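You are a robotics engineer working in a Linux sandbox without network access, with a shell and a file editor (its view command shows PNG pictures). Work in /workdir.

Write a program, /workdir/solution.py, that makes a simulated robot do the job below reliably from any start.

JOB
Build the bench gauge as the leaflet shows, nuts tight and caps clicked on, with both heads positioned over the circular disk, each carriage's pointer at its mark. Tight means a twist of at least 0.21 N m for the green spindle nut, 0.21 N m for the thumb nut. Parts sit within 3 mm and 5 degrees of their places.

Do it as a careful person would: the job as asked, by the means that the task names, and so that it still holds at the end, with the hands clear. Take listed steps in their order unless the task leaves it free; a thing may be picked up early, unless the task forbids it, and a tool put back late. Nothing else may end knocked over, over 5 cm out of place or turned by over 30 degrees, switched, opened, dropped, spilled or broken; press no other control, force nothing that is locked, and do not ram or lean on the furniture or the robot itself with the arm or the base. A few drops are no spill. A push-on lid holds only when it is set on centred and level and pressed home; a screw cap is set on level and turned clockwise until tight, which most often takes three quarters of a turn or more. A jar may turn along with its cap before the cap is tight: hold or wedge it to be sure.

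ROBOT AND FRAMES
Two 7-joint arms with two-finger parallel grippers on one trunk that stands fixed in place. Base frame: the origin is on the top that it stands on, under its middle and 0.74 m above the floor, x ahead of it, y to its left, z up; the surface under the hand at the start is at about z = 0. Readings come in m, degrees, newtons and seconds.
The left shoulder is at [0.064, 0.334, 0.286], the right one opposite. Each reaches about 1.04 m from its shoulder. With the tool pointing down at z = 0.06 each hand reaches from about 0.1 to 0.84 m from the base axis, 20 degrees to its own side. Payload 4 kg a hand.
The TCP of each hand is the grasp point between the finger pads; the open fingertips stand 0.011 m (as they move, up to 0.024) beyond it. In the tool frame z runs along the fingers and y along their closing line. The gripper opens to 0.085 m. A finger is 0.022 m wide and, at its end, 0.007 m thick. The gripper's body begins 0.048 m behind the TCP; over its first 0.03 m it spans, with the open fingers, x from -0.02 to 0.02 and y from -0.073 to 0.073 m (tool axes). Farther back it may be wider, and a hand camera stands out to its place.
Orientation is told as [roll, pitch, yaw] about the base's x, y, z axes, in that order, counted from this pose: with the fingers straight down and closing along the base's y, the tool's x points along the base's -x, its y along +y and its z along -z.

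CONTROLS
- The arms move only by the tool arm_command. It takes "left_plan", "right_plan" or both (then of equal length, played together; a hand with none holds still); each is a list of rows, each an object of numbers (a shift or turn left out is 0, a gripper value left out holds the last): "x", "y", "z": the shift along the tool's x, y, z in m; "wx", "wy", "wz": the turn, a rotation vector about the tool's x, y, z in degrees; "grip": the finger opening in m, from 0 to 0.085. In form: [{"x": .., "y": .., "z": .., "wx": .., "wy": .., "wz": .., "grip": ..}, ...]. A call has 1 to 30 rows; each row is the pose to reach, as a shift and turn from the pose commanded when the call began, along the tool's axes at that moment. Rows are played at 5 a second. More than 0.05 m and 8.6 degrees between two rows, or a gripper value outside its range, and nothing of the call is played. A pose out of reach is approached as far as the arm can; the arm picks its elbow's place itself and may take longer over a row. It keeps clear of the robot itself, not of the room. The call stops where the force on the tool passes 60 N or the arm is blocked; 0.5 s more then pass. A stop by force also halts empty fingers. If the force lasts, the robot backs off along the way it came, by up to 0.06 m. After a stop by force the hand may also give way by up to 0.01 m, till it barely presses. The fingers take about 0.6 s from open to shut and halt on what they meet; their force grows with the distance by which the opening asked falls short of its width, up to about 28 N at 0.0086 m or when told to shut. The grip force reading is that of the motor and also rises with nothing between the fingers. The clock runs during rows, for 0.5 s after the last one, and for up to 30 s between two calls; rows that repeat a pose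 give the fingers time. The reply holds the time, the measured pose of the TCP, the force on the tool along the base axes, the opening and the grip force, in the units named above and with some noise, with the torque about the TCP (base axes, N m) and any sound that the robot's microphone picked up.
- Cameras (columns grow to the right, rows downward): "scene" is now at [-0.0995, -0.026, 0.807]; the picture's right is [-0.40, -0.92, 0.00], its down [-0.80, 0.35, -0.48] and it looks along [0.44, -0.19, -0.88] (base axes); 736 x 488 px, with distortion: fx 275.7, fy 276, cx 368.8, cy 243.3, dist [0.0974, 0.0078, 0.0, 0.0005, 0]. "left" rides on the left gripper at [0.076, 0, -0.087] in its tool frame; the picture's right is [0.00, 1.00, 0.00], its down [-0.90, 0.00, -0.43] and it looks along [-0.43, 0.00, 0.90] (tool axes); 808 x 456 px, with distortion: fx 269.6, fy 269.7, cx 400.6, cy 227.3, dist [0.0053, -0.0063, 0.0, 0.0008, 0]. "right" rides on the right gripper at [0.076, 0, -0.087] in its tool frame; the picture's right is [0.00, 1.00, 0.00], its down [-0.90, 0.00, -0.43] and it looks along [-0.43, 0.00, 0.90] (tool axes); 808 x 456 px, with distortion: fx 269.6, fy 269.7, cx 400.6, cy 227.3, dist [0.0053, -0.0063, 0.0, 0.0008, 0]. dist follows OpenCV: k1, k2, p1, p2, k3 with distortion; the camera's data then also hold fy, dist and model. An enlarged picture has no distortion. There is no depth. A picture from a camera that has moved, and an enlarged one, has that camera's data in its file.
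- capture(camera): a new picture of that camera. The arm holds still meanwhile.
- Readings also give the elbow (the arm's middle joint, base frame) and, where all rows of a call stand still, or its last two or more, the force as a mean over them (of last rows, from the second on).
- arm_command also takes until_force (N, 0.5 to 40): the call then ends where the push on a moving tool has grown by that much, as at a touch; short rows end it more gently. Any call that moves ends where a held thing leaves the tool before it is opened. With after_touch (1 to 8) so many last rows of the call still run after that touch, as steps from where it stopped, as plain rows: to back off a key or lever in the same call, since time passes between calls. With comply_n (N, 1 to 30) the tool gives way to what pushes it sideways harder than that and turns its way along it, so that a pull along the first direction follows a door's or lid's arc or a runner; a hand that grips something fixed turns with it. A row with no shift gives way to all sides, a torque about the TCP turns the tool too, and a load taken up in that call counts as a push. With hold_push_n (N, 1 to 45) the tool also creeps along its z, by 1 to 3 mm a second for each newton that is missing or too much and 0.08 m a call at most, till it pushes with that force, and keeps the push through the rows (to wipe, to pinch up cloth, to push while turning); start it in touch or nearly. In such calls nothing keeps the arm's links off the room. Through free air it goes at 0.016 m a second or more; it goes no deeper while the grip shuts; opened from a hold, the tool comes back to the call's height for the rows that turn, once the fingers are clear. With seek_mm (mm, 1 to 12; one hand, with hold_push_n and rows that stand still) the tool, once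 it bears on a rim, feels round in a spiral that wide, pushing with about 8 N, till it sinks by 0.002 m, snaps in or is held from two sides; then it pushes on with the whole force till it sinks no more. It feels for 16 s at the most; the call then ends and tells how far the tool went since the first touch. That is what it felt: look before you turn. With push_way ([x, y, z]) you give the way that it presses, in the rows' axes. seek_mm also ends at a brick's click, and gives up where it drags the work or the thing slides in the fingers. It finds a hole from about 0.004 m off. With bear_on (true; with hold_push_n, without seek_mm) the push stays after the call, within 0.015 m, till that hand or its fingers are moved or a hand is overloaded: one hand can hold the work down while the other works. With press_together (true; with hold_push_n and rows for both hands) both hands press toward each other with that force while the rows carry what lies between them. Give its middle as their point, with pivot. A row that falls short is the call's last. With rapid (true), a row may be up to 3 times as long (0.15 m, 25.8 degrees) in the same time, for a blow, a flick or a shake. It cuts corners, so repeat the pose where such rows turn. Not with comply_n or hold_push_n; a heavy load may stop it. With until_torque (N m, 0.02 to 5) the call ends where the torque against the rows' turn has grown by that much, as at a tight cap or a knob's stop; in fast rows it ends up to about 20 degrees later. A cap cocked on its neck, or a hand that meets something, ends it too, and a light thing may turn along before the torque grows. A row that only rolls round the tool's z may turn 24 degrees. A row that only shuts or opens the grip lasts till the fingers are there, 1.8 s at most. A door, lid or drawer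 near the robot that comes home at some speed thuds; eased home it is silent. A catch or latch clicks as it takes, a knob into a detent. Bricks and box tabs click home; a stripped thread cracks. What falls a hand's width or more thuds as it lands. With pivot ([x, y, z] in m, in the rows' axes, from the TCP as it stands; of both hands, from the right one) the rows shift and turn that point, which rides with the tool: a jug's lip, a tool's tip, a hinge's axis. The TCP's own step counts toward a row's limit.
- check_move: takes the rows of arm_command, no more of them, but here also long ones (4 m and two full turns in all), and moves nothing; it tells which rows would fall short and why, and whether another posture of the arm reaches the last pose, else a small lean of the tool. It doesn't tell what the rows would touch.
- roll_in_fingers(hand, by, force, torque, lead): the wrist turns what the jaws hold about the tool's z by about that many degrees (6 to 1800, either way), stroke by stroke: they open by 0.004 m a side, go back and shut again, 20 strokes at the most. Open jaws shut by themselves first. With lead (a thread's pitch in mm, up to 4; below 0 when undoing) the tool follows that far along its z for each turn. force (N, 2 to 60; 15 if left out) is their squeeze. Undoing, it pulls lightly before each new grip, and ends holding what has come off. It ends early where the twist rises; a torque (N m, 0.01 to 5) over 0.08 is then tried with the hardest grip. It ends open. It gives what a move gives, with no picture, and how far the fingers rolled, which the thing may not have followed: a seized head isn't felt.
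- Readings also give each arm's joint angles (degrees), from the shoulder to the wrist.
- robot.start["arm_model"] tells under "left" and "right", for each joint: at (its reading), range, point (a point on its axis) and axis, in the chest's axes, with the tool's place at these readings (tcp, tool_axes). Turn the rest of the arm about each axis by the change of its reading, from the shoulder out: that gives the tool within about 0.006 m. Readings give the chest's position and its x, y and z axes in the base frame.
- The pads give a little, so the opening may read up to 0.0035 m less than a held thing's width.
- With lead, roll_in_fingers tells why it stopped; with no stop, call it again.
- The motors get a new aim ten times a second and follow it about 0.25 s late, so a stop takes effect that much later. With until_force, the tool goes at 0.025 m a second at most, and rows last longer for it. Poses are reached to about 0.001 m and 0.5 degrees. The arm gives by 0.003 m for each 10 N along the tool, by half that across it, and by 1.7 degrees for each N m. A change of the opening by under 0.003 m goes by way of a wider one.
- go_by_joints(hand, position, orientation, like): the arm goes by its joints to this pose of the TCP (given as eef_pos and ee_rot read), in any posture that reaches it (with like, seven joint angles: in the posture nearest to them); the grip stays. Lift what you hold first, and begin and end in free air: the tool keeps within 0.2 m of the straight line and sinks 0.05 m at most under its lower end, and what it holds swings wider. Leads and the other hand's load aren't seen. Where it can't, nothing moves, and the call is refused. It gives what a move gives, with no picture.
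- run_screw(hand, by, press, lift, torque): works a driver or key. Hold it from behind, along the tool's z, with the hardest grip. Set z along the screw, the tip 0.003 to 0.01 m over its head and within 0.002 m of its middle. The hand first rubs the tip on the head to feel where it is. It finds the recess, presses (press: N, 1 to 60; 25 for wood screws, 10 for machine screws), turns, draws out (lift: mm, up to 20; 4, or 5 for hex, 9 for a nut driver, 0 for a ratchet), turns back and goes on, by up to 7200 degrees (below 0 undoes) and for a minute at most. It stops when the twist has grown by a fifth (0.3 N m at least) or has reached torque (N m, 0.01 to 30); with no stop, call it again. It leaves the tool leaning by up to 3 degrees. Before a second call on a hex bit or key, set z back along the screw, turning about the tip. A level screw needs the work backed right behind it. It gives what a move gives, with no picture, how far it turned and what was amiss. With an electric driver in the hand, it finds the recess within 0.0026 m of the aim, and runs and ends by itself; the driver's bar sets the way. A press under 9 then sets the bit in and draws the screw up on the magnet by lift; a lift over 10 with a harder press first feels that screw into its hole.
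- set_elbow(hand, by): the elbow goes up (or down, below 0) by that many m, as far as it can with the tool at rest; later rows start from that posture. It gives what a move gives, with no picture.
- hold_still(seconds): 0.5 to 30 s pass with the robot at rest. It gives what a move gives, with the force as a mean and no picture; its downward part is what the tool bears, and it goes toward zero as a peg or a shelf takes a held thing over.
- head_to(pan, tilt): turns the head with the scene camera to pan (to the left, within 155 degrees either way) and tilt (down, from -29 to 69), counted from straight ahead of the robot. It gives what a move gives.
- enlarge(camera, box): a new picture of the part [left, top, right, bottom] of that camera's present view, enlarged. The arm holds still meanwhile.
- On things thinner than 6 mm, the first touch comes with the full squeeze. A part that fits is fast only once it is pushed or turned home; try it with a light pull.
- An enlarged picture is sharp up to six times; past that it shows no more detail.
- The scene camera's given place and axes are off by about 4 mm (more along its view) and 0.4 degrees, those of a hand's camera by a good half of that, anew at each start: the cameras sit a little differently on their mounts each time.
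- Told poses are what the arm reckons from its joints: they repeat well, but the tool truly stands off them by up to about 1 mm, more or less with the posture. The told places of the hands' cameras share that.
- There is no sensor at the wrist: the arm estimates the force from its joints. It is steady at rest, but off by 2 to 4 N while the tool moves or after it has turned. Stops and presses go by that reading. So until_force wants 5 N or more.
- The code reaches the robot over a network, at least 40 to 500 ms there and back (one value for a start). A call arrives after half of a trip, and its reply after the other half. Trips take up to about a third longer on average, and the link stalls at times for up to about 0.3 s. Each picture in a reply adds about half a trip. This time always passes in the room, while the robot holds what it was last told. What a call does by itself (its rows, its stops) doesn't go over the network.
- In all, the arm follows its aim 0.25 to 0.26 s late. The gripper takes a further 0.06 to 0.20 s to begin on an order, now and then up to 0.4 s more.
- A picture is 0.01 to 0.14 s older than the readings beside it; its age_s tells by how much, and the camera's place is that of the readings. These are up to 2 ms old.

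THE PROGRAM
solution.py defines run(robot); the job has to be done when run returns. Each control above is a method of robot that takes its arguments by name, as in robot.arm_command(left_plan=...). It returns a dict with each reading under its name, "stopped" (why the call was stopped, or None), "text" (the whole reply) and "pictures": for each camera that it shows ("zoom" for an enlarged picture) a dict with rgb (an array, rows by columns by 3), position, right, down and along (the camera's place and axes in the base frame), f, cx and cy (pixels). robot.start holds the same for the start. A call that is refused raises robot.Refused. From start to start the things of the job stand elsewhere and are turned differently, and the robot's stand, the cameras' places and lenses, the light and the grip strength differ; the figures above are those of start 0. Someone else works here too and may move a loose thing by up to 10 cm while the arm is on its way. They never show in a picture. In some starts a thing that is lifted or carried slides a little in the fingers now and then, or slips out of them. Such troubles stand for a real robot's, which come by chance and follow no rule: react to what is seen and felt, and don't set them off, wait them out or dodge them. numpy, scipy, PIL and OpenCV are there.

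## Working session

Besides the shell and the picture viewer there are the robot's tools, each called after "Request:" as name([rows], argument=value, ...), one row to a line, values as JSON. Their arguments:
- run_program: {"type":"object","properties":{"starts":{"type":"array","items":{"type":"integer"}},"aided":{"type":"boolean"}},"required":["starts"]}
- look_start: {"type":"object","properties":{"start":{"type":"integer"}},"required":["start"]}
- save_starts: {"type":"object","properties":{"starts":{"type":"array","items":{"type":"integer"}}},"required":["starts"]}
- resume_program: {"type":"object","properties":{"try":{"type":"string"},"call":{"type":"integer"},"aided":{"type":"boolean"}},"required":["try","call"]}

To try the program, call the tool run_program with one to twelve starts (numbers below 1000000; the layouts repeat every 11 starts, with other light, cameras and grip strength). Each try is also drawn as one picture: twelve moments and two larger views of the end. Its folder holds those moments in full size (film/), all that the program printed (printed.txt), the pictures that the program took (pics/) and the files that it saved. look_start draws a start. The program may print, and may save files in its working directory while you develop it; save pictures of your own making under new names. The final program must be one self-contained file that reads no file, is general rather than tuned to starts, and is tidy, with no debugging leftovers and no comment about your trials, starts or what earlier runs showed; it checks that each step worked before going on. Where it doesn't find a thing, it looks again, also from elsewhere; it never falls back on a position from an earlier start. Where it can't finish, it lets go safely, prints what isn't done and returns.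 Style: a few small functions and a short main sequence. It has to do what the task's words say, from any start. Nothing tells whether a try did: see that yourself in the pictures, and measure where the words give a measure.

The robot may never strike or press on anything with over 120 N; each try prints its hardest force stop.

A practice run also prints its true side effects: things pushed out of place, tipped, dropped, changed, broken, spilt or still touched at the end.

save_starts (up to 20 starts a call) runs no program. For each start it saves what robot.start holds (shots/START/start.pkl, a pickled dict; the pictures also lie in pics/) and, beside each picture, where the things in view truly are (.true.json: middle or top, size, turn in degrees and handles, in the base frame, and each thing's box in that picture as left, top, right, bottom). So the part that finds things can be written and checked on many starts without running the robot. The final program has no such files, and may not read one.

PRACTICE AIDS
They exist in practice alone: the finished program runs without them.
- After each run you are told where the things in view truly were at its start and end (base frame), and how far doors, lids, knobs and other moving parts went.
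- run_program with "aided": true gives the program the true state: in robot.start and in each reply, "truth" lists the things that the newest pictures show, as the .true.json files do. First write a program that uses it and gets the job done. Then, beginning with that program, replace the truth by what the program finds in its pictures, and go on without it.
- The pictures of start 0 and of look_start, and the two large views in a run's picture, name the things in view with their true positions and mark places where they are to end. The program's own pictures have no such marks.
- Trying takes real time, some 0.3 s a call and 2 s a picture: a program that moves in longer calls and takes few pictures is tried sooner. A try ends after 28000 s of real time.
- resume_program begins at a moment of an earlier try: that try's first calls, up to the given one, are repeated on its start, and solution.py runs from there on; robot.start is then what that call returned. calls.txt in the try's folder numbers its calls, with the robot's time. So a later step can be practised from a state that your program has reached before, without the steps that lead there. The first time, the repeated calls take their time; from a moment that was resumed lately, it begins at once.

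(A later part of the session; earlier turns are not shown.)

```bash
cd /workdir && wc -l dev/*.py && cat mk.sh && cat dev/a_head.py dev/d_arm.py
```

```text
   187 dev/a_head.py
   151 dev/b_view.py
   154 dev/c_parts.py
   217 dev/d_arm.py
    37 dev/dbg.py
   125 dev/e_ways.py
   139 dev/f_find.py
   285 dev/g_cell.py
   414 dev/h_hand.py
   275 dev/i_job.py
    29 dev/t_body.py
    15 dev/t_cal.py
    25 dev/t_drop.py
    33 dev/t_nut.py
    31 dev/t_probe.py
     8 dev/t_survey.py
    37 dev/t_tumble.py
  2162 total
#!/bin/bash
# mk.sh [extra files]: build solution.py
cd /workdir; cat dev/[a-k]_*.py "$@" > solution.py; python -m pyflakes solution.py 2>/dev/null | head; python -m py_compile solution.py && wc -l solution.py
"""Builds the bench gauge of the leaflet with two arms and their hand cameras."""
import re
from dataclasses import dataclass, field
from functools import lru_cache
from itertools import islice, product

import cv2
import numpy as np
from scipy.ndimage import map_coordinates
from scipy.optimize import least_squares, minimize
from scipy.spatial.transform import Rotation

MM = 0.001
X, Y, UP = np.eye(3)
DOWN = np.diag([-1.0, 1.0, -1.0])       # tool axes with the fingers straight down
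OPEN = 0.085


class Mishap(Exception):
    """Something went wrong that another try may put right."""


class Failed(Exception):
    """A step that could not be done."""


# ---------------------------------------------------------------- geometry

def vec(*values):
    return np.array(values, float)


def length(v):
    return float(np.linalg.norm(v))


def unit(v):
    return v / length(v)


def turn(axis, degrees):
    return Rotation.from_rotvec(np.radians(degrees) * np.asarray(axis, float)).as_matrix()


def swing_between(a, b):
    """The rotation vector, in degrees and in a's axes, that takes axes a to axes b."""
    return Rotation.from_matrix(a.T @ b).as_rotvec(degrees=True)


def angle_between(a, b):
    return float(np.degrees(np.arccos(np.clip(unit(a) @ unit(b), -1, 1))))


def heading(degrees):
    return vec(np.cos(np.radians(degrees)), np.sin(np.radians(degrees)), 0)


def bearing(v):
    return float(np.degrees(np.arctan2(v[1], v[0])))


def wrap(angle, period=360.0):
    return (angle + period / 2) % period - period / 2


def apart(a, b):
    """Distance in plan view."""
    return float(np.hypot(a[0] - b[0], a[1] - b[1]))


def at_height(p, z):
    return vec(p[0], p[1], z)


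@dataclass(eq=False)
class Pose:
    at: np.ndarray
    axes: np.ndarray = field(default_factory=lambda: np.eye(3))

    def __matmul__(self, other):
        return Pose(self.of(other.at), self.axes @ other.axes)

    def __add__(self, shift):
        return Pose(self.at + shift, self.axes)

    def of(self, points):
        return points @ self.axes.T + self.at

    def inverse(self):
        return Pose(-self.at @ self.axes, self.axes.T)

    def spun(self, degrees):
        return Pose(self.at, self.axes @ turn(UP, degrees))

    def backed(self, distance):
        return self + -distance * self.axes[:, 2]

    @property
    def tilt(self):
        return angle_between(self.axes[:, 2], UP)

    @property
    def lying(self):
        return 30 < self.tilt < 150


def between(poses, step, swing):
    """Poses that lead from the first through the others, at most step and swing apart."""
    dense = []
    for a, b in zip(poses, poses[1:]):
        spin = swing_between(a.axes, b.axes)
        n = max(1, int(np.ceil(max(length(b.at - a.at) / step, length(spin) / swing))))
        dense += [Pose(a.at + (b.at - a.at) * k / n, a.axes @ turn(spin, k / n)) for k in range(1, n + 1)]
    return dense


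@dataclass(eq=False)
class Solid:
    """A box, or a drum round its z axis."""
    pose: Pose
    half: np.ndarray
    round: bool = False
    chamfers: tuple = (0.0, 0.0)        # of a drum's lower and upper edge, in mm

    def skin(self, spacing):
        """Points all over its surface."""
        ticks = [np.linspace(-1, 1, int(np.ceil(2 * h / spacing)) + 1) for h in self.half]
        points = np.array(list(product(*ticks)))
        points = points[np.abs(points).max(1) > 0.999]
        if self.round:
            flat = points[:, :2]
            flat *= (np.abs(flat).max(1) / np.maximum(np.linalg.norm(flat, axis=1), 1e-9))[:, None]
        return self.pose.of(points * self.half)


def block(x0, x1, y0, y1, z0, z1):
    """A box between bounds given in mm."""
    low, high = vec(x0, y0, z0) * MM, vec(x1, y1, z1) * MM
    return Solid(Pose((low + high) / 2), np.abs(high - low) / 2)


def drum(radius, z0, z1, x=0.0, y=0.0, chamfers=(0.0, 0.0)):
    """An upright cylinder, given in mm."""
    return Solid(Pose(vec(x, y, (z0 + z1) / 2) * MM), vec(radius, radius, (z1 - z0) / 2) * MM, True, chamfers)


def placed(solids, pose):
    return [Solid(pose @ s.pose, s.half, s.round) for s in solids]


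class Room:
    """A set of solids to measure distances to."""

    def __init__(self, solids):
        self.solids = list(solids)
        self.centres = np.array([s.pose.at for s in self.solids])[:, None]
        self.axes = np.array([s.pose.axes for s in self.solids])
        self.halves = np.array([s.half for s in self.solids])[:, None]
        self.round = np.array([s.round for s in self.solids])

    def __add__(self, solids):
        return Room(self.solids + solids)

    def distance(self, points):
        local = np.abs((points.reshape(-1, 3) - self.centres) @ self.axes)
        local[self.round, :, 0] = np.hypot(local[self.round, :, 0], local[self.round, :, 1])
        local[self.round, :, 1] = 0
        over = local - self.halves
        signed = np.sqrt((np.maximum(over, 0) ** 2).sum(-1)) + np.minimum(over.max(-1), 0)
        return signed.min(0).reshape(points.shape[:-1])

    def reach(self, starts, ends):
        """For each line from a start to its end, the share of it that runs free before it enters a solid."""
        origin = (starts - self.centres) @ self.axes
        way = (ends - starts) @ self.axes + 1e-12
        half = self.halves - 0.2 * MM
        near, far = (-np.sign(way) * half - origin) / way, (np.sign(way) * half - origin) / way
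        o, w, radius = origin[self.round, :, :2], way[self.round, :, :2], half[self.round, :, 0]
        closest = -(o * w).sum(-1) / (w * w).sum(-1)
        chord = (radius ** 2 - ((o + closest[..., None] * w) ** 2).sum(-1)) / (w * w).sum(-1)
        chord = np.where(chord > 0, np.sqrt(np.abs(chord)), -1)
        near[self.round, :, :2], far[self.round, :, :2] = (closest - chord)[..., None], (closest + chord)[..., None]
        enter, leave = near.max(-1), far.min(-1)
        return np.where((enter < leave) & (leave > 0), np.clip(enter, 0, 1), 1).min(0)

    def hides(self, points, eye):
        return self.reach(points + 0.002 * (eye - points), np.broadcast_to(eye, points.shape)) < 1


# ---------------------------------------------------------------- arms

CAMERA = Pose(vec(0.076, 0, -0.087), np.array([[0, 1, 0], [-0.9026, 0, -0.4305], [-0.4305, 0, 0.9026]]).T)
PALM = [block(-20, 20, -74, 74, -95, -48)]
ROW_KEYS = ("x", "y", "z", "wx", "wy", "wz")
STRETCH = 0.255, 0.705                  # the least and the most from the shoulder to the wrist
REAR = -0.05                            # an elbow stays ahead of this x, clear of the wall behind the robot
WRIST = 0.31                            # from the TCP back to the wrist's middle


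def tool(yaw, lean=0.0):
    """Tool axes: yaw about the vertical; lean tips the hand's back away from its camera."""
    return turn(UP, yaw) @ turn(Y, lean) @ DOWN


def tip_reach(opening):
    """How far the fingertips stand beyond the TCP at an opening."""
    return 0.0572 * np.sqrt(1 - ((opening / 2 - 0.005) / 0.0572) ** 2) - 0.0322


def finger_solids(opening):
    gap, tip = opening / 2 / MM, tip_reach(opening) / MM
    return [block(-half, half, side * (gap + inner), side * (gap + outer), back, front) for side in (-1, 1)
            for half, inner, outer, back, front in ((11, 0, 7, tip - 7, tip), (11, 0, 14, tip - 38, tip - 7),
                                                    (14, 5, 32, -48, tip - 38))]


def finger_edges():
    """The straight edges of the open fingers that the camera sees, in the tool frame."""
    gap, back = 42.6, tip_reach(OPEN) / MM - 37.5
    return np.vstack([line((x0, side * (gap + y0), back), (x1, side * (gap + y1), back + run)) for side in (-1, 1)
                      for x0, y0, x1, y1, run in ((11, 0, 11, 0, 31), (11, 1.5, 11, 1.5, 31), (11, 6.6, 11, 6.6, 31),
                                                  (-11, 0, -11, 0, 31), (11, 0, -11, 0, 0), (11, 1.5, 11, 6.6, 0))])


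@lru_cache(maxsize=None)
def hand_points(opening):
    """Points on the fingers, and points on the rest of the hand, in the tool frame."""
    knee, knuckle = 35 + 460 * opening, 62 + 140 * opening
    body = [block(-20, 20, -knee, knee, -60, -48), block(-20, 20, -knuckle, knuckle, -95, -60), drum(40, -135, -80),
            drum(46, -350, -135), block(40, 100, -16, 16, -114, -78), block(0, 80, -46, 46, -158, -137),
            block(-54, 0, -25, 25, -118, -80)]
    return (np.vstack([s.skin(13 * MM) for s in finger_solids(opening)]),
            np.vstack([s.skin(24 * MM if s.round else 20 * MM) for s in body]))


class Chain:
    """The joints of one arm, to tell postures beforehand."""

    def __init__(self, model, chest):
        self.at, self.limits = np.array(model["at"]), np.array(model["range"]).T
        self.points, self.directions = np.array(model["point"]) + chest, np.array(model["axis"])
        self.tool = Pose(np.array(model["tcp"]) + chest, np.array(model["tool_axes"]).T)
        self.shoulder = self.points[1]

    def forward(self, angles):
        """The tool's pose, and each joint's place and direction."""
        spins = Rotation.from_rotvec(self.directions * np.radians(angles - self.at)[:, None]).as_matrix()
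        link, places, directions = Pose(np.zeros(3)), [], []
        for point, direction, spin in zip(self.points, self.directions, spins):
            places.append(link.of(point))
            directions.append(link.axes @ direction)
            link = link @ Pose(point - spin @ point, spin)
        return link @ self.tool, np.array(places), np.array(directions)

    def stretch(self, pose):
        return length(pose.backed(WRIST).at - self.shoulder)

    def approach(self, angles, pose, free):
        """One least step of some joints toward a pose; with the error and the elbow's x before that step."""
        now, places, directions = self.forward(angles)
        error = np.r_[pose.at - now.at, 0.2 * Rotation.from_matrix(pose.axes @ now.axes.T).as_rotvec()]
        jacobian = np.c_[np.cross(directions, now.at - places), 0.2 * directions].T * free
        step = np.degrees(jacobian.T @ np.linalg.solve(jacobian @ jacobian.T + 1e-5 * np.eye(6), error))
        return angles + step * min(1, 40 / (np.abs(step).max() + 1e-9)), length(error), places[3, 0]

    def posture(self, pose, margin=5.0):
        """Joint angles for a pose with the elbow up, or None if a joint comes near its end or the elbow near the wall."""
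        if not STRETCH[0] < self.stretch(pose) < STRETCH[1]:
            return None
        angles = vec(self.directions[0, 2] * bearing(pose.backed(WRIST).at - self.shoulder), 25, 0, 95, 0, 60, 0)
        for _ in range(25):
            angles, error, elbow = self.approach(angles, pose, vec(1, 1, 0, 1, 1, 1, 1))
            if error < 0.5 * MM:
                angles = wrap(angles)
                inside = np.all((angles > self.limits[0] + margin) & (angles < self.limits[1] - margin))
                return angles if inside and abs(angles[4]) < 100 and elbow > REAR else None
        return None


class Arm:
    """One arm with its gripper and camera; keeps the newest readings."""

    def __init__(self, robot, side):
        self.robot, self.side, self.reply = robot, side, robot.start
        self.lens = robot.start["pictures"][side]
        self.chain = Chain(robot.start["arm_model"][side], np.array(robot.start["chest position"]))
        self.fix, self.bias = np.zeros(6), np.zeros(3)
        self.aim = self.pose                    # the commanded pose, which rows count from
        self.parked, self.heard = False, []

    def call(self, control, **arguments):
        try:
            reply = getattr(self.robot, control)(**arguments)
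        except self.robot.Refused as refusal:
            raise Mishap(f"{control} was refused for the {self.side} arm: {refusal}")
        if self.side + "_eef_pos" in reply:
            self.reply = reply
        self.heard += [line for line in reply["text"].splitlines() if line.startswith("heard")]
        return reply

    def reading(self, name):
        return np.array(self.reply[f"{self.side}_{name}"], float)

    @property
    def pose(self):
        return Pose(self.reading("eef_pos") - self.bias,
                    Rotation.from_euler("xyz", self.reading("ee_rot"), degrees=True).as_matrix() @ DOWN)

    @property
    def width(self):
        return float(self.reading("grip_width"))

    def play(self, rows, **options):
        return self.call("arm_command", **{self.side + "_plan": rows}, **options)

    def row(self, pose):
        shift, spin = self.aim.inverse().of(pose.at), swing_between(self.aim.axes, pose.axes)
        return dict(zip(ROW_KEYS, map(float, (*shift, *spin))))

    def reaim(self, goal=None):
        """Pull the reckoned aim toward the readings: a little after a free move to a goal, else all the way."""
        now = self.pose
        if goal is not None and length(self.reading("wrist_force")) > 10:
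            self.aim = goal
        elif goal is None or length(now.at - goal.at) > 3 * MM:
            self.aim = now
        else:
            self.aim = Pose(goal.at + 0.35 * (now.at - goal.at), goal.axes @ turn(swing_between(goal.axes, now.axes), 0.35))

    def follow(self, poses, step=0.045, swing=8.0, grip=None, **options):
        """Go through the poses; returns why the arm stopped short, or None."""
        dense = between([self.aim, *poses], step, swing)
        while dense:
            count = next((k for k, pose in enumerate(dense[:30]) if length(swing_between(self.aim.axes, pose.axes)) > 62), 30)
            part, dense = dense[:count], dense[count:]
            rows = [self.row(pose) if grip is None else dict(self.row(pose), grip=float(grip)) for pose in part]
            reply = self.play(rows, **options)
            if "on the row's line" in reply["text"]:
                self.aim = min(between([self.aim, *part], 0.3 * MM, 1.0), key=lambda pose: length(pose.at - self.pose.at))
            elif reply["stopped"]:
                self.reaim()
            elif "out of reach" in reply["text"] and length(self.pose.at - part[-1].at) > 3 * MM:
                self.reaim()
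                return "the pose is out of its reach"
            else:
                self.reaim(part[-1])
            if reply["stopped"]:
                return reply["stopped"]
        return None

    def go(self, poses, **options):
        why = self.follow(poses, **options)
        if why:
            raise Mishap(f"the {self.side} arm stopped: {why}")

    def hurry(self, poses, grip=None):
        self.go([*poses, poses[-1]], step=0.09, swing=16.0, rapid=True, grip=grip)

    def settle(self, pose):
        """Take out what is left of the pose error."""
        for _ in range(4):
            if apart(self.pose.at, pose.at) < 0.45 * MM:
                break
            self.go([pose])

    def jump(self, pose):
        """Go by the joints, into the posture with the elbow up."""
        angles = Rotation.from_matrix(pose.axes @ DOWN).as_euler("xyz", degrees=True)
        self.call("go_by_joints", hand=self.side, position=(pose.at + self.bias).tolist(),
                  orientation=angles.tolist(), like=self.chain.posture(pose, 0).tolist())
        self.reaim(pose)
        if length(self.pose.at - pose.at) > 10 * MM:
            self.reaim()
            raise Mishap(f"the {self.side} arm did not arrive")

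    def spares_wall(self, poses, rear=REAR - 0.04):
        """Whether the elbow, which swings as the tool twists, stays off the wall on the way through the poses."""
        angles, elbows = self.reading("joint angles"), []
        for pose in between([self.aim, *poses, poses[-1]], 0.01, 3.0):
            angles, _, elbow = self.chain.approach(angles, pose, np.ones(7))
            elbows.append(elbow)
        return min(elbows) > min(rear, elbows[0] - 0.005)

    def reaches(self, poses):
        """Whether the arm can go through these poses from here, by the robot's own account too."""
        rows = [self.row(pose) for pose in poses]
        return self.spares_wall(poses) and "fall short" not in self.call("check_move", **{self.side + "_plan": rows})["text"]

    def grip(self, opening):
        self.play([{"grip": float(np.clip(opening, 0, OPEN))}])
        return self.width

    def look(self, point, span):
        """An enlarged picture, about span high, around a point; the camera is placed by the tool's own reading."""
        self.call("hold_still", seconds=0.5)
        local = (self.pose @ CAMERA).inverse().of(point)
        frame = np.array(self.lens["rgb"].shape[1::-1])
        half = np.clip(span / 2 * self.lens["f"] / local[2], frame[1] / 12, frame[1] / 2) * frame / frame[1]
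        middle = np.clip(local[:2] / local[2] * self.lens["f"] + (self.lens["cx"], self.lens["cy"]), half, frame - half)
        box = [int(v) for v in (*(middle - half), *(middle + half))]
        picture = self.call("enlarge", camera=self.side, box=box)["pictures"]["zoom"]
        axes = View(picture).axes @ CAMERA.axes.T
        picture = dict(picture, position=self.reading("eef_pos") + axes @ CAMERA.at)
        return View(picture, self.fix, self.bias, placed(finger_solids(min(self.width, OPEN)) + PALM, self.pose))
```

```bash
cd /workdir && cat dev/c_parts.py dev/e_ways.py
```

```text
# ---------------------------------------------------------------- the things of the job

@dataclass(eq=False)
class Kind:
    """What a thing looks like and how it is held, in its own frame: z along its axis, the origin at its foot."""
    name: str
    solids: list
    marks: list                     # edges that the solids do not have
    colour: str
    paint: np.ndarray               # an outline whose points have that colour
    count: int = 1
    width: float = 0.0              # between the fingers
    tips: tuple = ()                # heights for the fingertips, the best first
    period: float = 0.0             # degrees after which it looks the same again; 0 if round
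    spots: tuple = (0.0,)           # places along its x where it can be gripped
    straight: bool = False          # has to be held along its axis to be fitted
    printed: bool = False           # has no edges but its marks
    gain: float = 1.0               # on its score, where many of its edges are faint
    rests_on: tuple = ()            # (tilt, height of the foot) for each way in which it can lie tipped over
    sole: np.ndarray = None         # an edge of its foot that its top lacks

    def __post_init__(self):
        self.skin = np.vstack([solid.skin(12 * MM) for solid in self.solids])
        self.height = self.skin[:, 2].max()
        self.middle = self.paint[:, 2].mean() * UP
        self.radius = np.hypot(*self.skin.T[:2]).max()

    def outline(self, eye):
        """Its edges, with those that a drum has only for an eye at that place in its frame."""
        rows = list(self.marks)
        for solid in () if self.printed else self.solids:
            (x, y, z), (a, b, c) = solid.pose.at / MM, solid.half / MM
            if solid.round:
                low, high = z - c + solid.chamfers[0], z + c - solid.chamfers[1]
                rims = {(a - solid.chamfers[0], z - c), (a, low), (a, high), (a - solid.chamfers[1], z + c)}
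                rows += [circle(*rim, x, y) for rim in sorted(rims)]
                sight = eye / MM - (x, y, 0)
                if np.hypot(*sight[:2]) > 1.2 * a:
                    spread = np.degrees(np.arccos(a / np.hypot(*sight[:2])))
                    flanks = [a * heading(bearing(sight) + side * spread) + (x, y, 0) for side in (-1, 1)]
                    rows += [line(p + low * UP, p + high * UP) for p in flanks]
            else:
                corners = [(x - a, y - b), (x + a, y - b), (x + a, y + b), (x - a, y + b)]
                rows += [polygon(corners, z - c), polygon(corners, z + c)]
        return np.vstack(rows)


def washer(name, radius, height, bore, colour, **more):
    return Kind(name, [drum(radius, 0, height, chamfers=(0, 0.55))], [circle(bore + 1, height)], colour,
                circle((radius + bore) / 2, height), width=2 * radius * MM, tips=(2,), rests_on=((90, radius * MM),), **more)


def nut(name, radius, chamfer, bore, colour, **more):
    """A knurled ring on a narrower boss."""
    return Kind(name, [drum(radius, 5.5, 15, chamfers=(0, chamfer)), drum(8.8, 0, 5.5)], [circle(bore, 15), circle(4.6, 0)],
                colour, np.vstack([circle(radius - 4, 15), circle(radius - 3, 5.5)]), width=2 * radius * MM, tips=(5,),
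                straight=True, rests_on=((90, radius * MM), (180, 15 * MM)), sole=circle(8.8, 0), **more)


def plug(name, radius, height, hole, colour, **more):
    """A drum with a hole in its foot."""
    return Kind(name, [drum(radius, 0, height, chamfers=(0, 1.2))], [circle(hole, 0)], colour,
                np.vstack([circle(0.75 * radius, 0), circle(radius, height / 2), circle(0.75 * radius, height)]),
                width=2 * radius * MM, tips=(height // 4 + 1, height // 4 + 5),
                rests_on=((90, radius * MM), (180, height * MM)), sole=circle(hole, 0), **more)


def head(name, radius, top, band, colour, **more):
    """A shank with a pointed foot, a body with a band of colour, and a pin for the cap."""
    solids = [drum(10.8, 0, 61.5, chamfers=(6, 0)), drum(radius, 61.5, top, chamfers=(0, 1)),
              drum(5, top, top + PEG, chamfers=(0, 1))]
    return Kind(name, solids, [circle(radius + 0.1, z) for z in band], colour, circle(radius, np.mean(band)),
                width=2 * radius * MM, gain=1.25, **more)


PEG = 8                                 # the length of a head's pin, in mm
PIN_BEARINGS, PIN_RADIUS = (0, 120, 240), 48.5
PINS = [PIN_RADIUS * heading(a)[:2] for a in PIN_BEARINGS]

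RING = washer("spacer ring", 24, 10, 13.5, "yellow")
TURNTABLE = Kind("turntable", [drum(62, 0, 10), drum(21.7, 10, 28), *(drum(3, 10, 19, *p) for p in PINS)],
                 [circle(61.7, 10), circle(21.7, 28), polygon([16.3 * heading(a)[:2] for a in PIN_BEARINGS], 28),
                  *(circle(2.6, 19, *p)[::2] for p in PINS)],
                 "plain", circle(35, 10), width=0.0435, tips=(13,), period=120, printed=True, gain=1.15)
REST = plug("disk rest", 8, 18, 4.2, "yellow", count=3)
DISK = Kind("disk", [drum(60, 0, 4), drum(16, 4, 20)], [circle(4.7, 20), circle(54.3, 4), circle(52.2, 4)],
            "dark", circle(11, 20), width=0.032, tips=(8,))
COLLAR = washer("clamp collar", 16, 10, 4.4, "plain")
GREEN_NUT = nut("green spindle nut", 16.3, 0, 4.3, "green")
BRACKET = Kind("head bracket", [block(-58.5, 58.5, -18, 18, 0, 12)],
               [circle(11.5, 12, 40.8), circle(3.5, 12, -6.1), circle(4.6, 12, -34.7)], "plain", circle(8, 12, 12),
               count=2, width=0.036, tips=(2,), period=360, spots=(-0.01, 0.015, -0.035, 0.04, -0.05, 0.05))
THUMB_NUT = nut("thumb nut", 14.8, 0.55, 5.2, "yellow", count=2)
SENSOR_HEAD = head("sensor head", 22, 90, (69.9, 76.9), "blue", tips=(67, 75, 80), rests_on=((78.3, 0.009),))
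ARM_HEAD = head("arm head", 16, 102, (69, 77.6), "red", tips=(75, 83, 67), rests_on=((85, 0.010),))
FILTER_CAP = plug("filter cap", 11, 22, 6.2, "blue", straight=True)
LAMP_CAP = plug("lamp cap", 11, 22, 6.2, "red", straight=True)
HEADS, CAPS = (SENSOR_HEAD, ARM_HEAD), (FILTER_CAP, LAMP_CAP)
LOOSE = (RING, TURNTABLE, REST, DISK, COLLAR, GREEN_NUT, BRACKET, THUMB_NUT, *HEADS, *CAPS)

RACK = Kind("rack", [block(-62.5, 62.5, -26, 26, 0, 72)], [circle(12, 72, -34.6), circle(12, 72, 34.6)],
            "dark", circle(10, 72), period=180)

# The gauge's frame has its origin on the bench under the spindle, and x away from the bridge.
FLANGE = Kind("flange", [drum(27.3, 28, 40)], [], "plain", circle(22, 40))
STAND = [drum(13, 40, 77), drum(4, 77, 117.5),
         block(-124, 73, -190, 190, 0, 28),                                         # the base plate
         block(-118, -76, -190, 190, 101, 131), block(-116, -76, -175, 175, 131, 140),  # the bridge and its rail
         block(-157, -117, -188, 188, 141, 148.5),                                  # the strip with the marks
         *(block(-120, -72, side * 140, side * 180, 0, 150) for side in (-1, 1)),   # the posts and end stops
         *(block(-72, -34, side * 190, side * 212, 0, 7) for side in (-1, 1))]      # the tabs that hold it down
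RAIL = -0.076                           # the x of the carriages' studs
SIDES = {"blue": 1, "red": -1}
CARRIAGES = {colour: Kind(colour + " carriage", [block(-35, 42.5, -24.7, 24.7, 145, 154), drum(4, 154, 175), drum(3, 154, 164, 29)],
                          [line((-35, side * 7.5, 152), (-57.5, 0, 152)) for side in (-1, 1)], colour,
                          np.vstack([line((-32, y, 154), (32, y, 154)) for y in (-21.5, 21.5)]),
                          width=0.05, tips=(147,), period=360, gain=1.15) for colour in SIDES}
MARKS = {colour: Kind(colour + " mark", [block(-78, -58, -8, 8, 149.1, 149.2)],
                      [polygon([(-78, -7.9), (-78, 7.9), (-58, 0)], 149.2)], colour, circle(2, 149.2, -71), printed=True)
         for colour in SIDES}


def shoulders(radius, bottom):
    return [drum(radius, bottom, 650, 64, y) for y in (334, -334)]


BENCH = vec(-0.10, -0.84), vec(0.53, 0.42)          # corners of the area where things may lie
SURROUNDINGS = [block(-900, 900, -1500, 1500, -200, 0),                             # the bench
                drum(52, 0, 120), drum(20, 0, 900),                                 # the trunk
                *shoulders(39, 0), *shoulders(45, 27), *shoulders(51, 38), *shoulders(64, 220),
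                block(-200, 40, -880, -420, 0, 280)]                                # the leaflet's easel


@dataclass(eq=False)
class Thing:
    kind: Kind
    pose: Pose
    score: float = 1.0
    fitted: bool = False
    measured: bool = False          # whether its pose comes from two views

    @property
    def solids(self):
        return placed(self.kind.solids, self.pose)

    @property
    def middle(self):
        return self.pose.of(self.kind.middle)

    @property
    def lowest(self):
        return self.pose.of(self.kind.skin)[:, 2].min()


# ---------------------------------------------------------------- ways through the room

HIGH = 0.30                             # the TCP is clear of everything on the bench from here up


def gaps(pose, opening, room):
    """The room left round each point of the hand, less the margin that it needs."""
    fingers, body = hand_points(round(opening, 3))
    distances = room.distance(pose.of(np.vstack([fingers, body])))
    return distances - np.r_[np.full(len(fingers), 1 * MM), np.full(len(body), 3 * MM)]


def passable(arm, poses, opening, room, margin=0.0, load=None):
    """Whether the arm can run through the poses in one posture, with hand and load clear of the room."""
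    dense = [poses[0], *between(poses, 0.012, 10.0)]
    if any(not STRETCH[0] < arm.chain.stretch(pose) < STRETCH[1] for pose in dense):
        return False
    if load is not None:
        left = room.distance(np.array([pose.of(load) for pose in [poses[0], *between(poses, 0.008, 10.0)]])).min(1)
        if left.min() < min(margin + 5 * MM, max(left[0] - 0.5 * MM, margin)):
            return False
    spare, last = 0.0, dense[0]
    for pose in dense:
        spare -= length(pose.at - last.at) + 0.2 * np.abs(pose.axes - last.axes).sum()
        if spare <= 0:
            spare = gaps(pose, opening, room).min() - margin
        if spare < 0:
            return False
        last = pose
    postures = [arm.chain.posture(pose) for pose in dense[::4] + dense[-1:]]
    return all(angles is not None for angles in postures) and np.abs(np.diff(postures, axis=0)).max() < 90


def strain(arm, pose, angles):
    """A cost for postures near the ends of the arm's reach or of the wrist's roll."""
    return 300 * max(abs(arm.chain.stretch(pose) - 0.47) - 0.15, 0) + 0.12 * max(abs(angles[6]) - 90, 0)


def overhead(arm, pose):
    """A pose high above the given one, moved in or out as far as the arm's reach asks."""
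    high = Pose(at_height(pose.at, max(pose.at[2], HIGH)), pose.axes)
    wrist = high.backed(WRIST).at - arm.chain.shoulder
    level = at_height(wrist, 0)
    wanted = np.sqrt(max(np.clip(length(wrist), 0.28, 0.68) ** 2 - wrist[2] ** 2, 0.01))
    options = [high + ((wanted + more) * unit(level) - level) for more in (0, 0.03, 0.06, 0.09, 0.12, 0.16)]
    return next((option for option in options if arm.chain.posture(option) is not None), options[0])


def exits(pose):
    """First legs away from a pose, the plainest first: back along the fingers, then perhaps aside."""
    aside = [reach * heading(angle) for reach in (0.025, 0.05) for angle in range(0, 360, 45)]
    return ([[pose, pose.backed(back)] for back in (0, 0.04, 0.08, 0.14)]
            + [[pose, pose.backed(back), pose.backed(back) + shift] for back in (0.007, 0.022, 0.05) for shift in aside])


def righted(pose, share):
    """The pose with a share of its lean taken out."""
    axis = np.cross(pose.axes[:, 2], -UP)
    return Pose(pose.at, turn(axis / (length(axis) + 1e-9), share * (180 - pose.tilt)) @ pose.axes)


def ascents(arm, pose, opening, room, shares=(0,)):
    """Clear ways from a pose up to the travelling height, on which the hand loses one of these shares of its lean."""
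    for legs, share in product(exits(pose), shares):
        way = legs + [overhead(arm, righted(legs[-1], share))]
        if passable(arm, way[-2:], opening, room, 3 * MM * (len(legs) > 2)) and passable(arm, legs, opening, room):
            yield way


def ascent(arm, pose, opening, room):
    return next(ascents(arm, pose, opening, room), None)


def sweep(start, goal, twist, bulge):
    """Poses from start to goal that twist about the vertical by so much, on a line bent sideways by bulge."""
    tilt = Rotation.from_matrix(turn(UP, -twist) @ goal.axes @ start.axes.T).as_rotvec(degrees=True)
    across = np.cross(UP, heading(bearing(goal.at - start.at)))
    return [Pose(start.at + s * (goal.at - start.at) + 4 * s * (1 - s) * bulge * across,
                 turn(UP, s * twist) @ turn(tilt, s) @ start.axes) for s in np.linspace(0, 1, 9)]


def carry_way(arm, start, goal, kind, grasp, room, skip=0):
    """A low, clear way for a held thing: out of what it sits in, up, across and down to the goal; or None."""
    opening, load, sitting = kind.width, grasp.inverse().of(kind.skin), start @ grasp.inverse()
    draws = [start + draw * (sitting.axes[:, 2] if sitting.tilt < 10 else UP) for draw in np.arange(0.005, 0.1, 0.005)]
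    lifted = next((pose for pose in draws if room.distance(pose.of(load)).min() > -1 * MM), draws[0])
    _, _, z, w = Rotation.from_matrix(goal.axes @ start.axes.T).as_quat()
    twist = 2 * np.degrees(np.arctan2(z, w))
    first, last = arm.chain.posture(start, 0), arm.chain.posture(goal, 0)
    by_joints = 0 if first is None or last is None else arm.chain.directions[0, 2] * (last - first)[[0, 6]].sum()
    twist = by_joints + wrap(twist - by_joints)
    leaves = [legs for legs in exits(lifted)[skip:] if passable(arm, legs, opening, room, -2 * MM, load)]
    for rise in np.arange(0.01, 0.28, 0.02):
        level = max(lifted.at[2], goal.at[2] - 0.01) + rise
        top = Pose(at_height(goal.at, level), goal.axes)
        if not passable(arm, [top, goal], opening, room, -2 * MM):
            return None
        ways = (legs + [Pose(at_height(legs[-1].at, level), start.axes)] for legs in leaves if legs[-1].at[2] <= level)
        for way in islice((way for way in ways if passable(arm, way[-2:], opening, room, -2 * MM, load)), 3):
            for bulge in (0, 0.07, -0.07, 0.15, -0.15):
                across = sweep(way[-1], top, twist, bulge)
                if passable(arm, across[1:], opening, room, 7 * MM, load) and passable(arm, across[:2], opening, room, 0, load):
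                    return way + across[1:] + [goal]
    return None


def viewpoints(arm, point, back, room, unlike, side):
    """Ways down to poses from which the camera sees a point, best from that side; unlike lists eyes to differ from."""
    options = []
    for yaw, lean in product(range(0, 360, 30), (0, 15, -15, 30, -30, 45, -45)):
        pose = Pose(point, tool(yaw, lean)).backed(back)
        eye = pose.of(CAMERA.at)
        angles = arm.chain.posture(pose)
        if angles is not None and all(angle_between(eye - point, other - point) > 28 for other in unlike):
            travel = np.abs(angles - arm.reading("joint angles")).max()
            options.append((angle_between(eye - point, side) + 0.4 * abs(lean) + 0.05 * travel + strain(arm, pose, angles), pose))
    for _, pose in sorted(options, key=lambda option: option[0]):
        eye = pose.of(CAMERA.at)
        near = point + 0.012 * np.array([X, -X, Y, -Y]) + 0.03 * unit(eye - point)
        if not room.hides(near, eye).any() and passable(arm, [pose], OPEN, room, 10 * MM):
            way = ascent(arm, pose, OPEN, room)
            if way:
                yield way[::-1]
```

```bash
cd /workdir && cat dev/g_cell.py
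```

```text
# ---------------------------------------------------------------- the work cell

SURVEY = {"right": [(0.42, -0.30), (0.40, -0.60), (0.17, -0.60), (0.11, -0.38), (0.08, -0.17)],
          "left": [(0.42, 0.06), (0.17, 0.10)]}


class Cell:
    """The two arms and all that is known about the bench."""

    def __init__(self, robot):
        self.arms = {side: Arm(robot, side) for side in ("right", "left")}
        self.gauge = None
        self.things = []
        self.grips = []                     # the grips that were tried for the part at hand
        self.last_seen = {}                 # for each kind, where one of it went missing

    def room(self, without=()):
        """All solids, less those of some things."""
        stand = placed(STAND + FLANGE.solids, self.gauge) if self.gauge else []
        return Room(SURROUNDINGS + stand + [s for thing in self.things if thing not in without for s in thing.solids])

    def bare(self):
        """The solids of the bench and of the gauge as far as it is built."""
        return self.room([thing for thing in self.things if not thing.fitted])

    def all(self, kind):
        return [thing for thing in self.things if thing.kind is kind]

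    def rise(self, arm):
        """Bring the hand to the travelling height; where no way is clear, feel the way up while righting it."""
        if arm.pose.at[2] > HIGH - 0.03:
            return
        steep = arm.aim.tilt < 155
        for way in islice(ascents(arm, arm.aim, arm.width, self.room(), (0, 0.5, 1) if steep else (0,)), 6):
            if not steep or arm.reaches(way[1:]):
                arm.follow([*way[1:], way[-1]], step=0.09, swing=16.0, rapid=True)
                break
        for share in (0.3, 0.6, 1):
            if arm.pose.at[2] < HIGH - 0.03:
                clear = righted(arm.aim.backed(0.02), share / 2) + 0.03 * UP
                arm.follow([clear, overhead(arm, righted(clear, share))], step=0.01, swing=4.0, until_force=15)
        if arm.pose.at[2] < HIGH - 0.03:
            raise Mishap(f"the {arm.side} arm cannot rise")

    def leap(self, arm, pose):
        """Rise and go by the joints; where the robot finds no way, by way of a place ahead of the shoulder."""
        self.rise(arm)
        try:
            arm.jump(pose)
        except Mishap:
            arm.go([Pose(at_height(arm.chain.shoulder, 0.4) + 0.36 * unit(at_height(arm.aim.at - arm.chain.shoulder, 0)),
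                         arm.aim.axes)])
            arm.jump(pose)

    def park(self, arm):
        if not arm.parked:
            outward = 50 * np.sign(arm.chain.shoulder[1])
            self.leap(arm, Pose(at_height(arm.chain.shoulder, 0.38) + 0.36 * heading(outward), tool(outward + 180)))
            arm.parked = True

    def travel(self, arm, way, opening):
        """Bring an empty hand down a way that begins at the travelling height."""
        for other in self.arms.values():
            if other is not arm:
                self.park(other)
        arm.parked = False
        goal, room = way[-1], self.room()
        near = length(goal.at - arm.aim.at) < 0.35 and length(swing_between(arm.aim.axes, goal.axes)) < 65
        near = near and abs(arm.reading("joint angles")[2]) < 20 and arm.spares_wall([goal], REAR + 0.05)
        if near and passable(arm, [arm.aim, goal], OPEN, room, 12 * MM):
            return arm.hurry([goal], opening)
        self.leap(arm, way[0])
        if not arm.reaches(way[1:]):
            raise Mishap(f"the {arm.side} arm cannot come down there")
        arm.hurry(way[1:], opening)

    def view(self, point, back, span, arms=None, unlike=(), side=UP):
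        """A picture of a point, from back above it, by the first of the arms that finds a place to see it from."""
        for arm in arms or sorted(self.arms.values(), key=lambda a: apart(a.chain.shoulder, point) + 0.25 * a.parked):
            ways = viewpoints(arm, point, back, self.bare(), unlike, side)
            for way in islice((way for way in ways if passable(arm, way, OPEN, self.room())), 3):
                try:
                    self.travel(arm, way, OPEN)
                    return arm.look(point, span)
                except Mishap as mishap:
                    print(mishap)
        return None

    def admit(self, found):
        """Take the best sightings as things, as far as any of their kinds are missing."""
        for thing in sorted(found, key=lambda t: -t.score):
            if len(self.all(thing.kind)) < thing.kind.count and not any(overlap(thing, known) for known in self.things):
                self.things.append(thing)

    def lose(self, thing, place):
        self.things.remove(thing)
        self.last_seen[thing.kind] = place

    def missing(self, kinds):
        return [kind for kind in kinds if len(self.all(kind)) < kind.count]


def find_gauge(cell):
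    """Place the gauge roughly by its two carriages."""
    found = []
    for point in (vec(0.27, -0.22, 0), vec(0.3, -0.5, 0), vec(0.3, 0.05, 0), vec(0.36, -0.25, 0), vec(0.18, -0.2, 0)):
        view = cell.view(point, 0.38, 0.45, [cell.arms["right"]])
        for kind in CARRIAGES.values() if view else ():
            found += sightings(kind, view, cell.bare(), point, 0.3)
        if {thing.kind for thing in found} == set(CARRIAGES.values()):
            cell.admit(found)
            blue, red = (cell.all(CARRIAGES[colour])[0] for colour in ("blue", "red"))
            blue.fitted = red.fitted = True
            rail = Pose((blue.pose.at + red.pose.at) / 2).spun(bearing(blue.pose.at - red.pose.at) - 90)
            cell.gauge = Pose(rail.of(-RAIL * X), rail.axes)
            return
    raise Failed("the gauge was not found")


def calibration_ways(arm, flange, room):
    """Poses all round the spindle, near and far, leaning toward the arm as far as its reach asks."""
    toward = bearing(flange - arm.chain.shoulder)
    for yaw, back in ((90, 0.26), (90, 0.15), (180, 0.15), (180, 0.26), (270, 0.26), (270, 0.15)):
        for tip in (0, -10, 10, -20, 20, -30):
            pose = Pose(flange, turn(heading(toward + 90), tip) @ tool(toward + yaw)).backed(back)
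            way = passable(arm, [pose], OPEN, room, 10 * MM) and ascent(arm, pose, OPEN, room)
            if way:
                yield way[::-1]
                break


def finger_sights(arm):
    """Corners of the open fingers, with the pixels at which the camera sees them."""
    edges = finger_edges()
    view = arm.look(arm.pose.of(edges[:, :3].mean(0)), 0.085)
    hand = Pose(view.origin, view.axes) @ CAMERA.inverse()
    guesses = (hand @ Pose(vec(*shift) * MM) for shift in product(range(-6, 7), range(-6, 7), range(-9, 10, 2)))
    guess = max(guesses, key=lambda pose: agreement(view, moved(edges, pose), 4.0))
    seen, score = refine([view], [edges], guess, np.diag([0.15 * MM] * 3 + [0.25] * 3), guess.of(edges[:, :3].mean(0)),
                         (2.6, 1.2, 1.2))
    corners = np.array(list(product(*zip(edges[:, :3].min(0), edges[:, :3].max(0)))))
    log('fingers', round(score, 2), hand.inverse().of(seen.at) / MM, swing_between(hand.axes, seen.axes))
    return [(view, view.pixel(seen.of(corner)), hand.of(corner)) for corner in corners] if score > 0.6 else []


def calibrate(cell, arm):
    """Find the error of a camera's mount, and where its arm reckons the spindle, from the flange and the fingers."""
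    flanges, fingers, pose, half = [], [], cell.gauge, 0.05
    room = Room(SURROUNDINGS + placed(STAND[2:], cell.gauge))
    for way in calibration_ways(arm, cell.gauge.of(FLANGE.middle), cell.room()):
        cell.travel(arm, way, OPEN)
        fingers = fingers or finger_sights(arm)
        view = arm.look(pose.of(FLANGE.middle), 0.07 + 2 * half)
        near = match(FLANGE, [pose], view, room, half)
        flange = fit(FLANGE, near.pose, [view], room + placed(STAND[:2], near.pose), np.vstack([SLIDES, 3 * RISE]))
        log('flange', show(flange))
        if flange.score > SURE:
            flanges.append((view, view.pixel(flange.middle)))
            pose, half = Pose(at_height(near.pose.at, 0), pose.axes), 0.012

    def misfit(x):
        sights = [(*sight, 0.2 * MM) for sight in fingers] + [(*sight, x[6:], 0.3 * MM) for sight in flanges]
        seen = [(View(view.picture, x[:6]).pixel(point) - pixel) * view.grain(point) / doubt
                for view, pixel, point, doubt in sights]
        return np.r_[np.ravel(seen), x[:3] / (2.5 * MM), x[3:6] / 0.0045, (x[8] - FLANGE.height) / (0.7 * MM)]

    if len(flanges) < 4:
        raise Failed(f"the {arm.side} camera did not see the spindle often enough")
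    result = least_squares(misfit, np.r_[np.zeros(6), pose.of(FLANGE.middle)], x_scale=MM, loss="soft_l1")
    arm.fix = result.x[:6]
    return at_height(result.x[6:], 0)


def survey(cell, side, eyes):
    """Look over one arm's part of the bench, from other places than before; returns what is seen."""
    found = []
    for place in SURVEY[side]:
        point = vec(*place, 0)
        view = cell.view(point, 0.32, 0.36, [cell.arms[side]], eyes.setdefault(place, []))
        if view:
            eyes[place].append(view.origin)
            for kind in cell.missing((*LOOSE, RACK)):
                found += sightings(kind, view, cell.room(cell.all(kind)), point, 0.27)
    return found


def take_stock(cell):
    """Find the gauge, calibrate both cameras on it, and find the parts."""
    find_gauge(cell)
    right, left = cell.arms["right"], cell.arms["left"]
    cell.gauge = Pose(calibrate(cell, right), cell.gauge.axes)
    eyes = {}
    found = survey(cell, "right", eyes)
    left.bias = calibrate(cell, left) - cell.gauge.at
    left.aim = left.aim + -left.bias
    cell.admit(found + survey(cell, "left", eyes))
    for side in ("left", "right") * 2:
        if cell.missing(LOOSE):
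            cell.admit(survey(cell, side, eyes))
    for thing in [thing for kind in HEADS for thing in cell.all(kind) if thing.score < 0.6]:
        thing.pose = best([thing, measure(cell, thing)]).pose


def look_again(cell):
    """Forget the small loose parts and look over the whole bench for them."""
    cell.things = [thing for thing in cell.things if thing.fitted or thing.kind in (RACK, *HEADS)]
    eyes = {}
    for _ in range(2):
        if cell.missing(LOOSE):
            cell.admit(survey(cell, "right", eyes) + survey(cell, "left", eyes))


def hunt(cell, kind):
    """Look for a missing thing: round the place where it was last, and then all over the bench."""
    if kind in cell.last_seen:
        above = at_height(cell.last_seen[kind], 0.5)
        place = above - cell.room().reach(above[None], above[None] - 0.6 * UP)[0] * 0.6 * UP
        eyes = []
        while len(eyes) < 3 and cell.missing([kind]):
            view = cell.view(place, 0.26, 0.28, unlike=eyes)
            if view is None:
                break
            eyes.append(view.origin)
            cell.admit(sightings(kind, view, cell.room(cell.all(kind)), place, 0.2))
    eyes = {}
    for side in ("right", "left") * 2:
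        if cell.missing([kind]):
            cell.admit(survey(cell, side, eyes))
    if all(thing.fitted for thing in cell.all(kind)):
        look_again(cell)
    if all(thing.fitted for thing in cell.all(kind)):
        raise Failed(f"the {kind.name} was not found")


def two_views(cell, thing, views):
    """Pictures of a thing from two sides; of a small one that lies, from its two ends."""
    kind, views = thing.kind, list(views)
    middle = thing.pose.of(kind.height / 2 * UP)
    ends = thing.pose.axes[:, 2] * (kind.sole is not None and thing.pose.lying)
    for side in (UP + ends, UP - ends)[len(views):]:
        view = cell.view(middle, 0.13 + kind.height / 2, 0.05 + max(kind.height, 2 * kind.radius),
                         unlike=[v.origin for v in views] or [middle + UP], side=side)
        views += [view] if view else []
    if not views:
        raise Mishap(f"there is no place to see the {kind.name} from")
    return views


def sunken(thing, room):
    """Whether a small thing's lowest points would be inside what it rests on."""
    points = thing.pose.of(thing.kind.skin)
    return thing.kind.sole is not None and np.median(room.distance(points[points[:, 2] < thing.lowest + 1 * MM])) < -2.5 * MM


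def located(thing, views, room):
    """A thing's whole pose, with its height and tilt, from pictures of it."""
    kind = thing.kind

    def free_fit(start):
        tilts = np.c_[np.zeros((2, 3)), start.pose.axes.T[:2] * 0.08 / max(kind.height, 2 * kind.radius)]
        return fit(kind, start.pose, views, room, np.vstack([SLIDES, RISE, tilts, SPIN][:3 + bool(kind.period)]))

    starts = [match(kind, [thing.pose + z * UP], views[0], room, 0.012) for z in (0, 0.006, 0.012, -0.006)]
    if kind.sole is not None and thing.pose.tilt > 30:
        groups = [standing(kind)] + [tipped(kind)[k:k + 4] for k in range(0, 37, 4)]
        others = [match_at(kind, group, view.pixel(thing.middle), thing.lowest, view, room, 2) for group in groups for view in views]
        starts += sorted(others, key=lambda other: -other.score)[:4]
    fits = list(map(free_fit, starts))
    found = right_way_up(best([other for other in fits if not sunken(other, room)] or fits), views, room)
    for tilt, foot in ((0, 0.0), (180, kind.height)):
        if abs(found.pose.tilt - tilt) < 4 and found.pose.at[2] < foot + 4 * MM:
            level = Pose(at_height(found.middle, foot), turn(UP, bearing(found.pose.axes[:, 1]) - 90) @ turn(Y, tilt))
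            return fit(kind, level, views, room, level_moves(kind, level))
    return found


def measure(cell, thing, views=()):
    """A thing as seen from two sides; from two more if it lies another way than was thought."""
    room = cell.room([thing])
    found = located(thing, two_views(cell, thing, views), room)
    if found.pose.lying and abs(found.pose.axes[:, 2] @ thing.pose.axes[:, 2]) < 0.8:
        return located(found, two_views(cell, found, ()), room)
    return found
```

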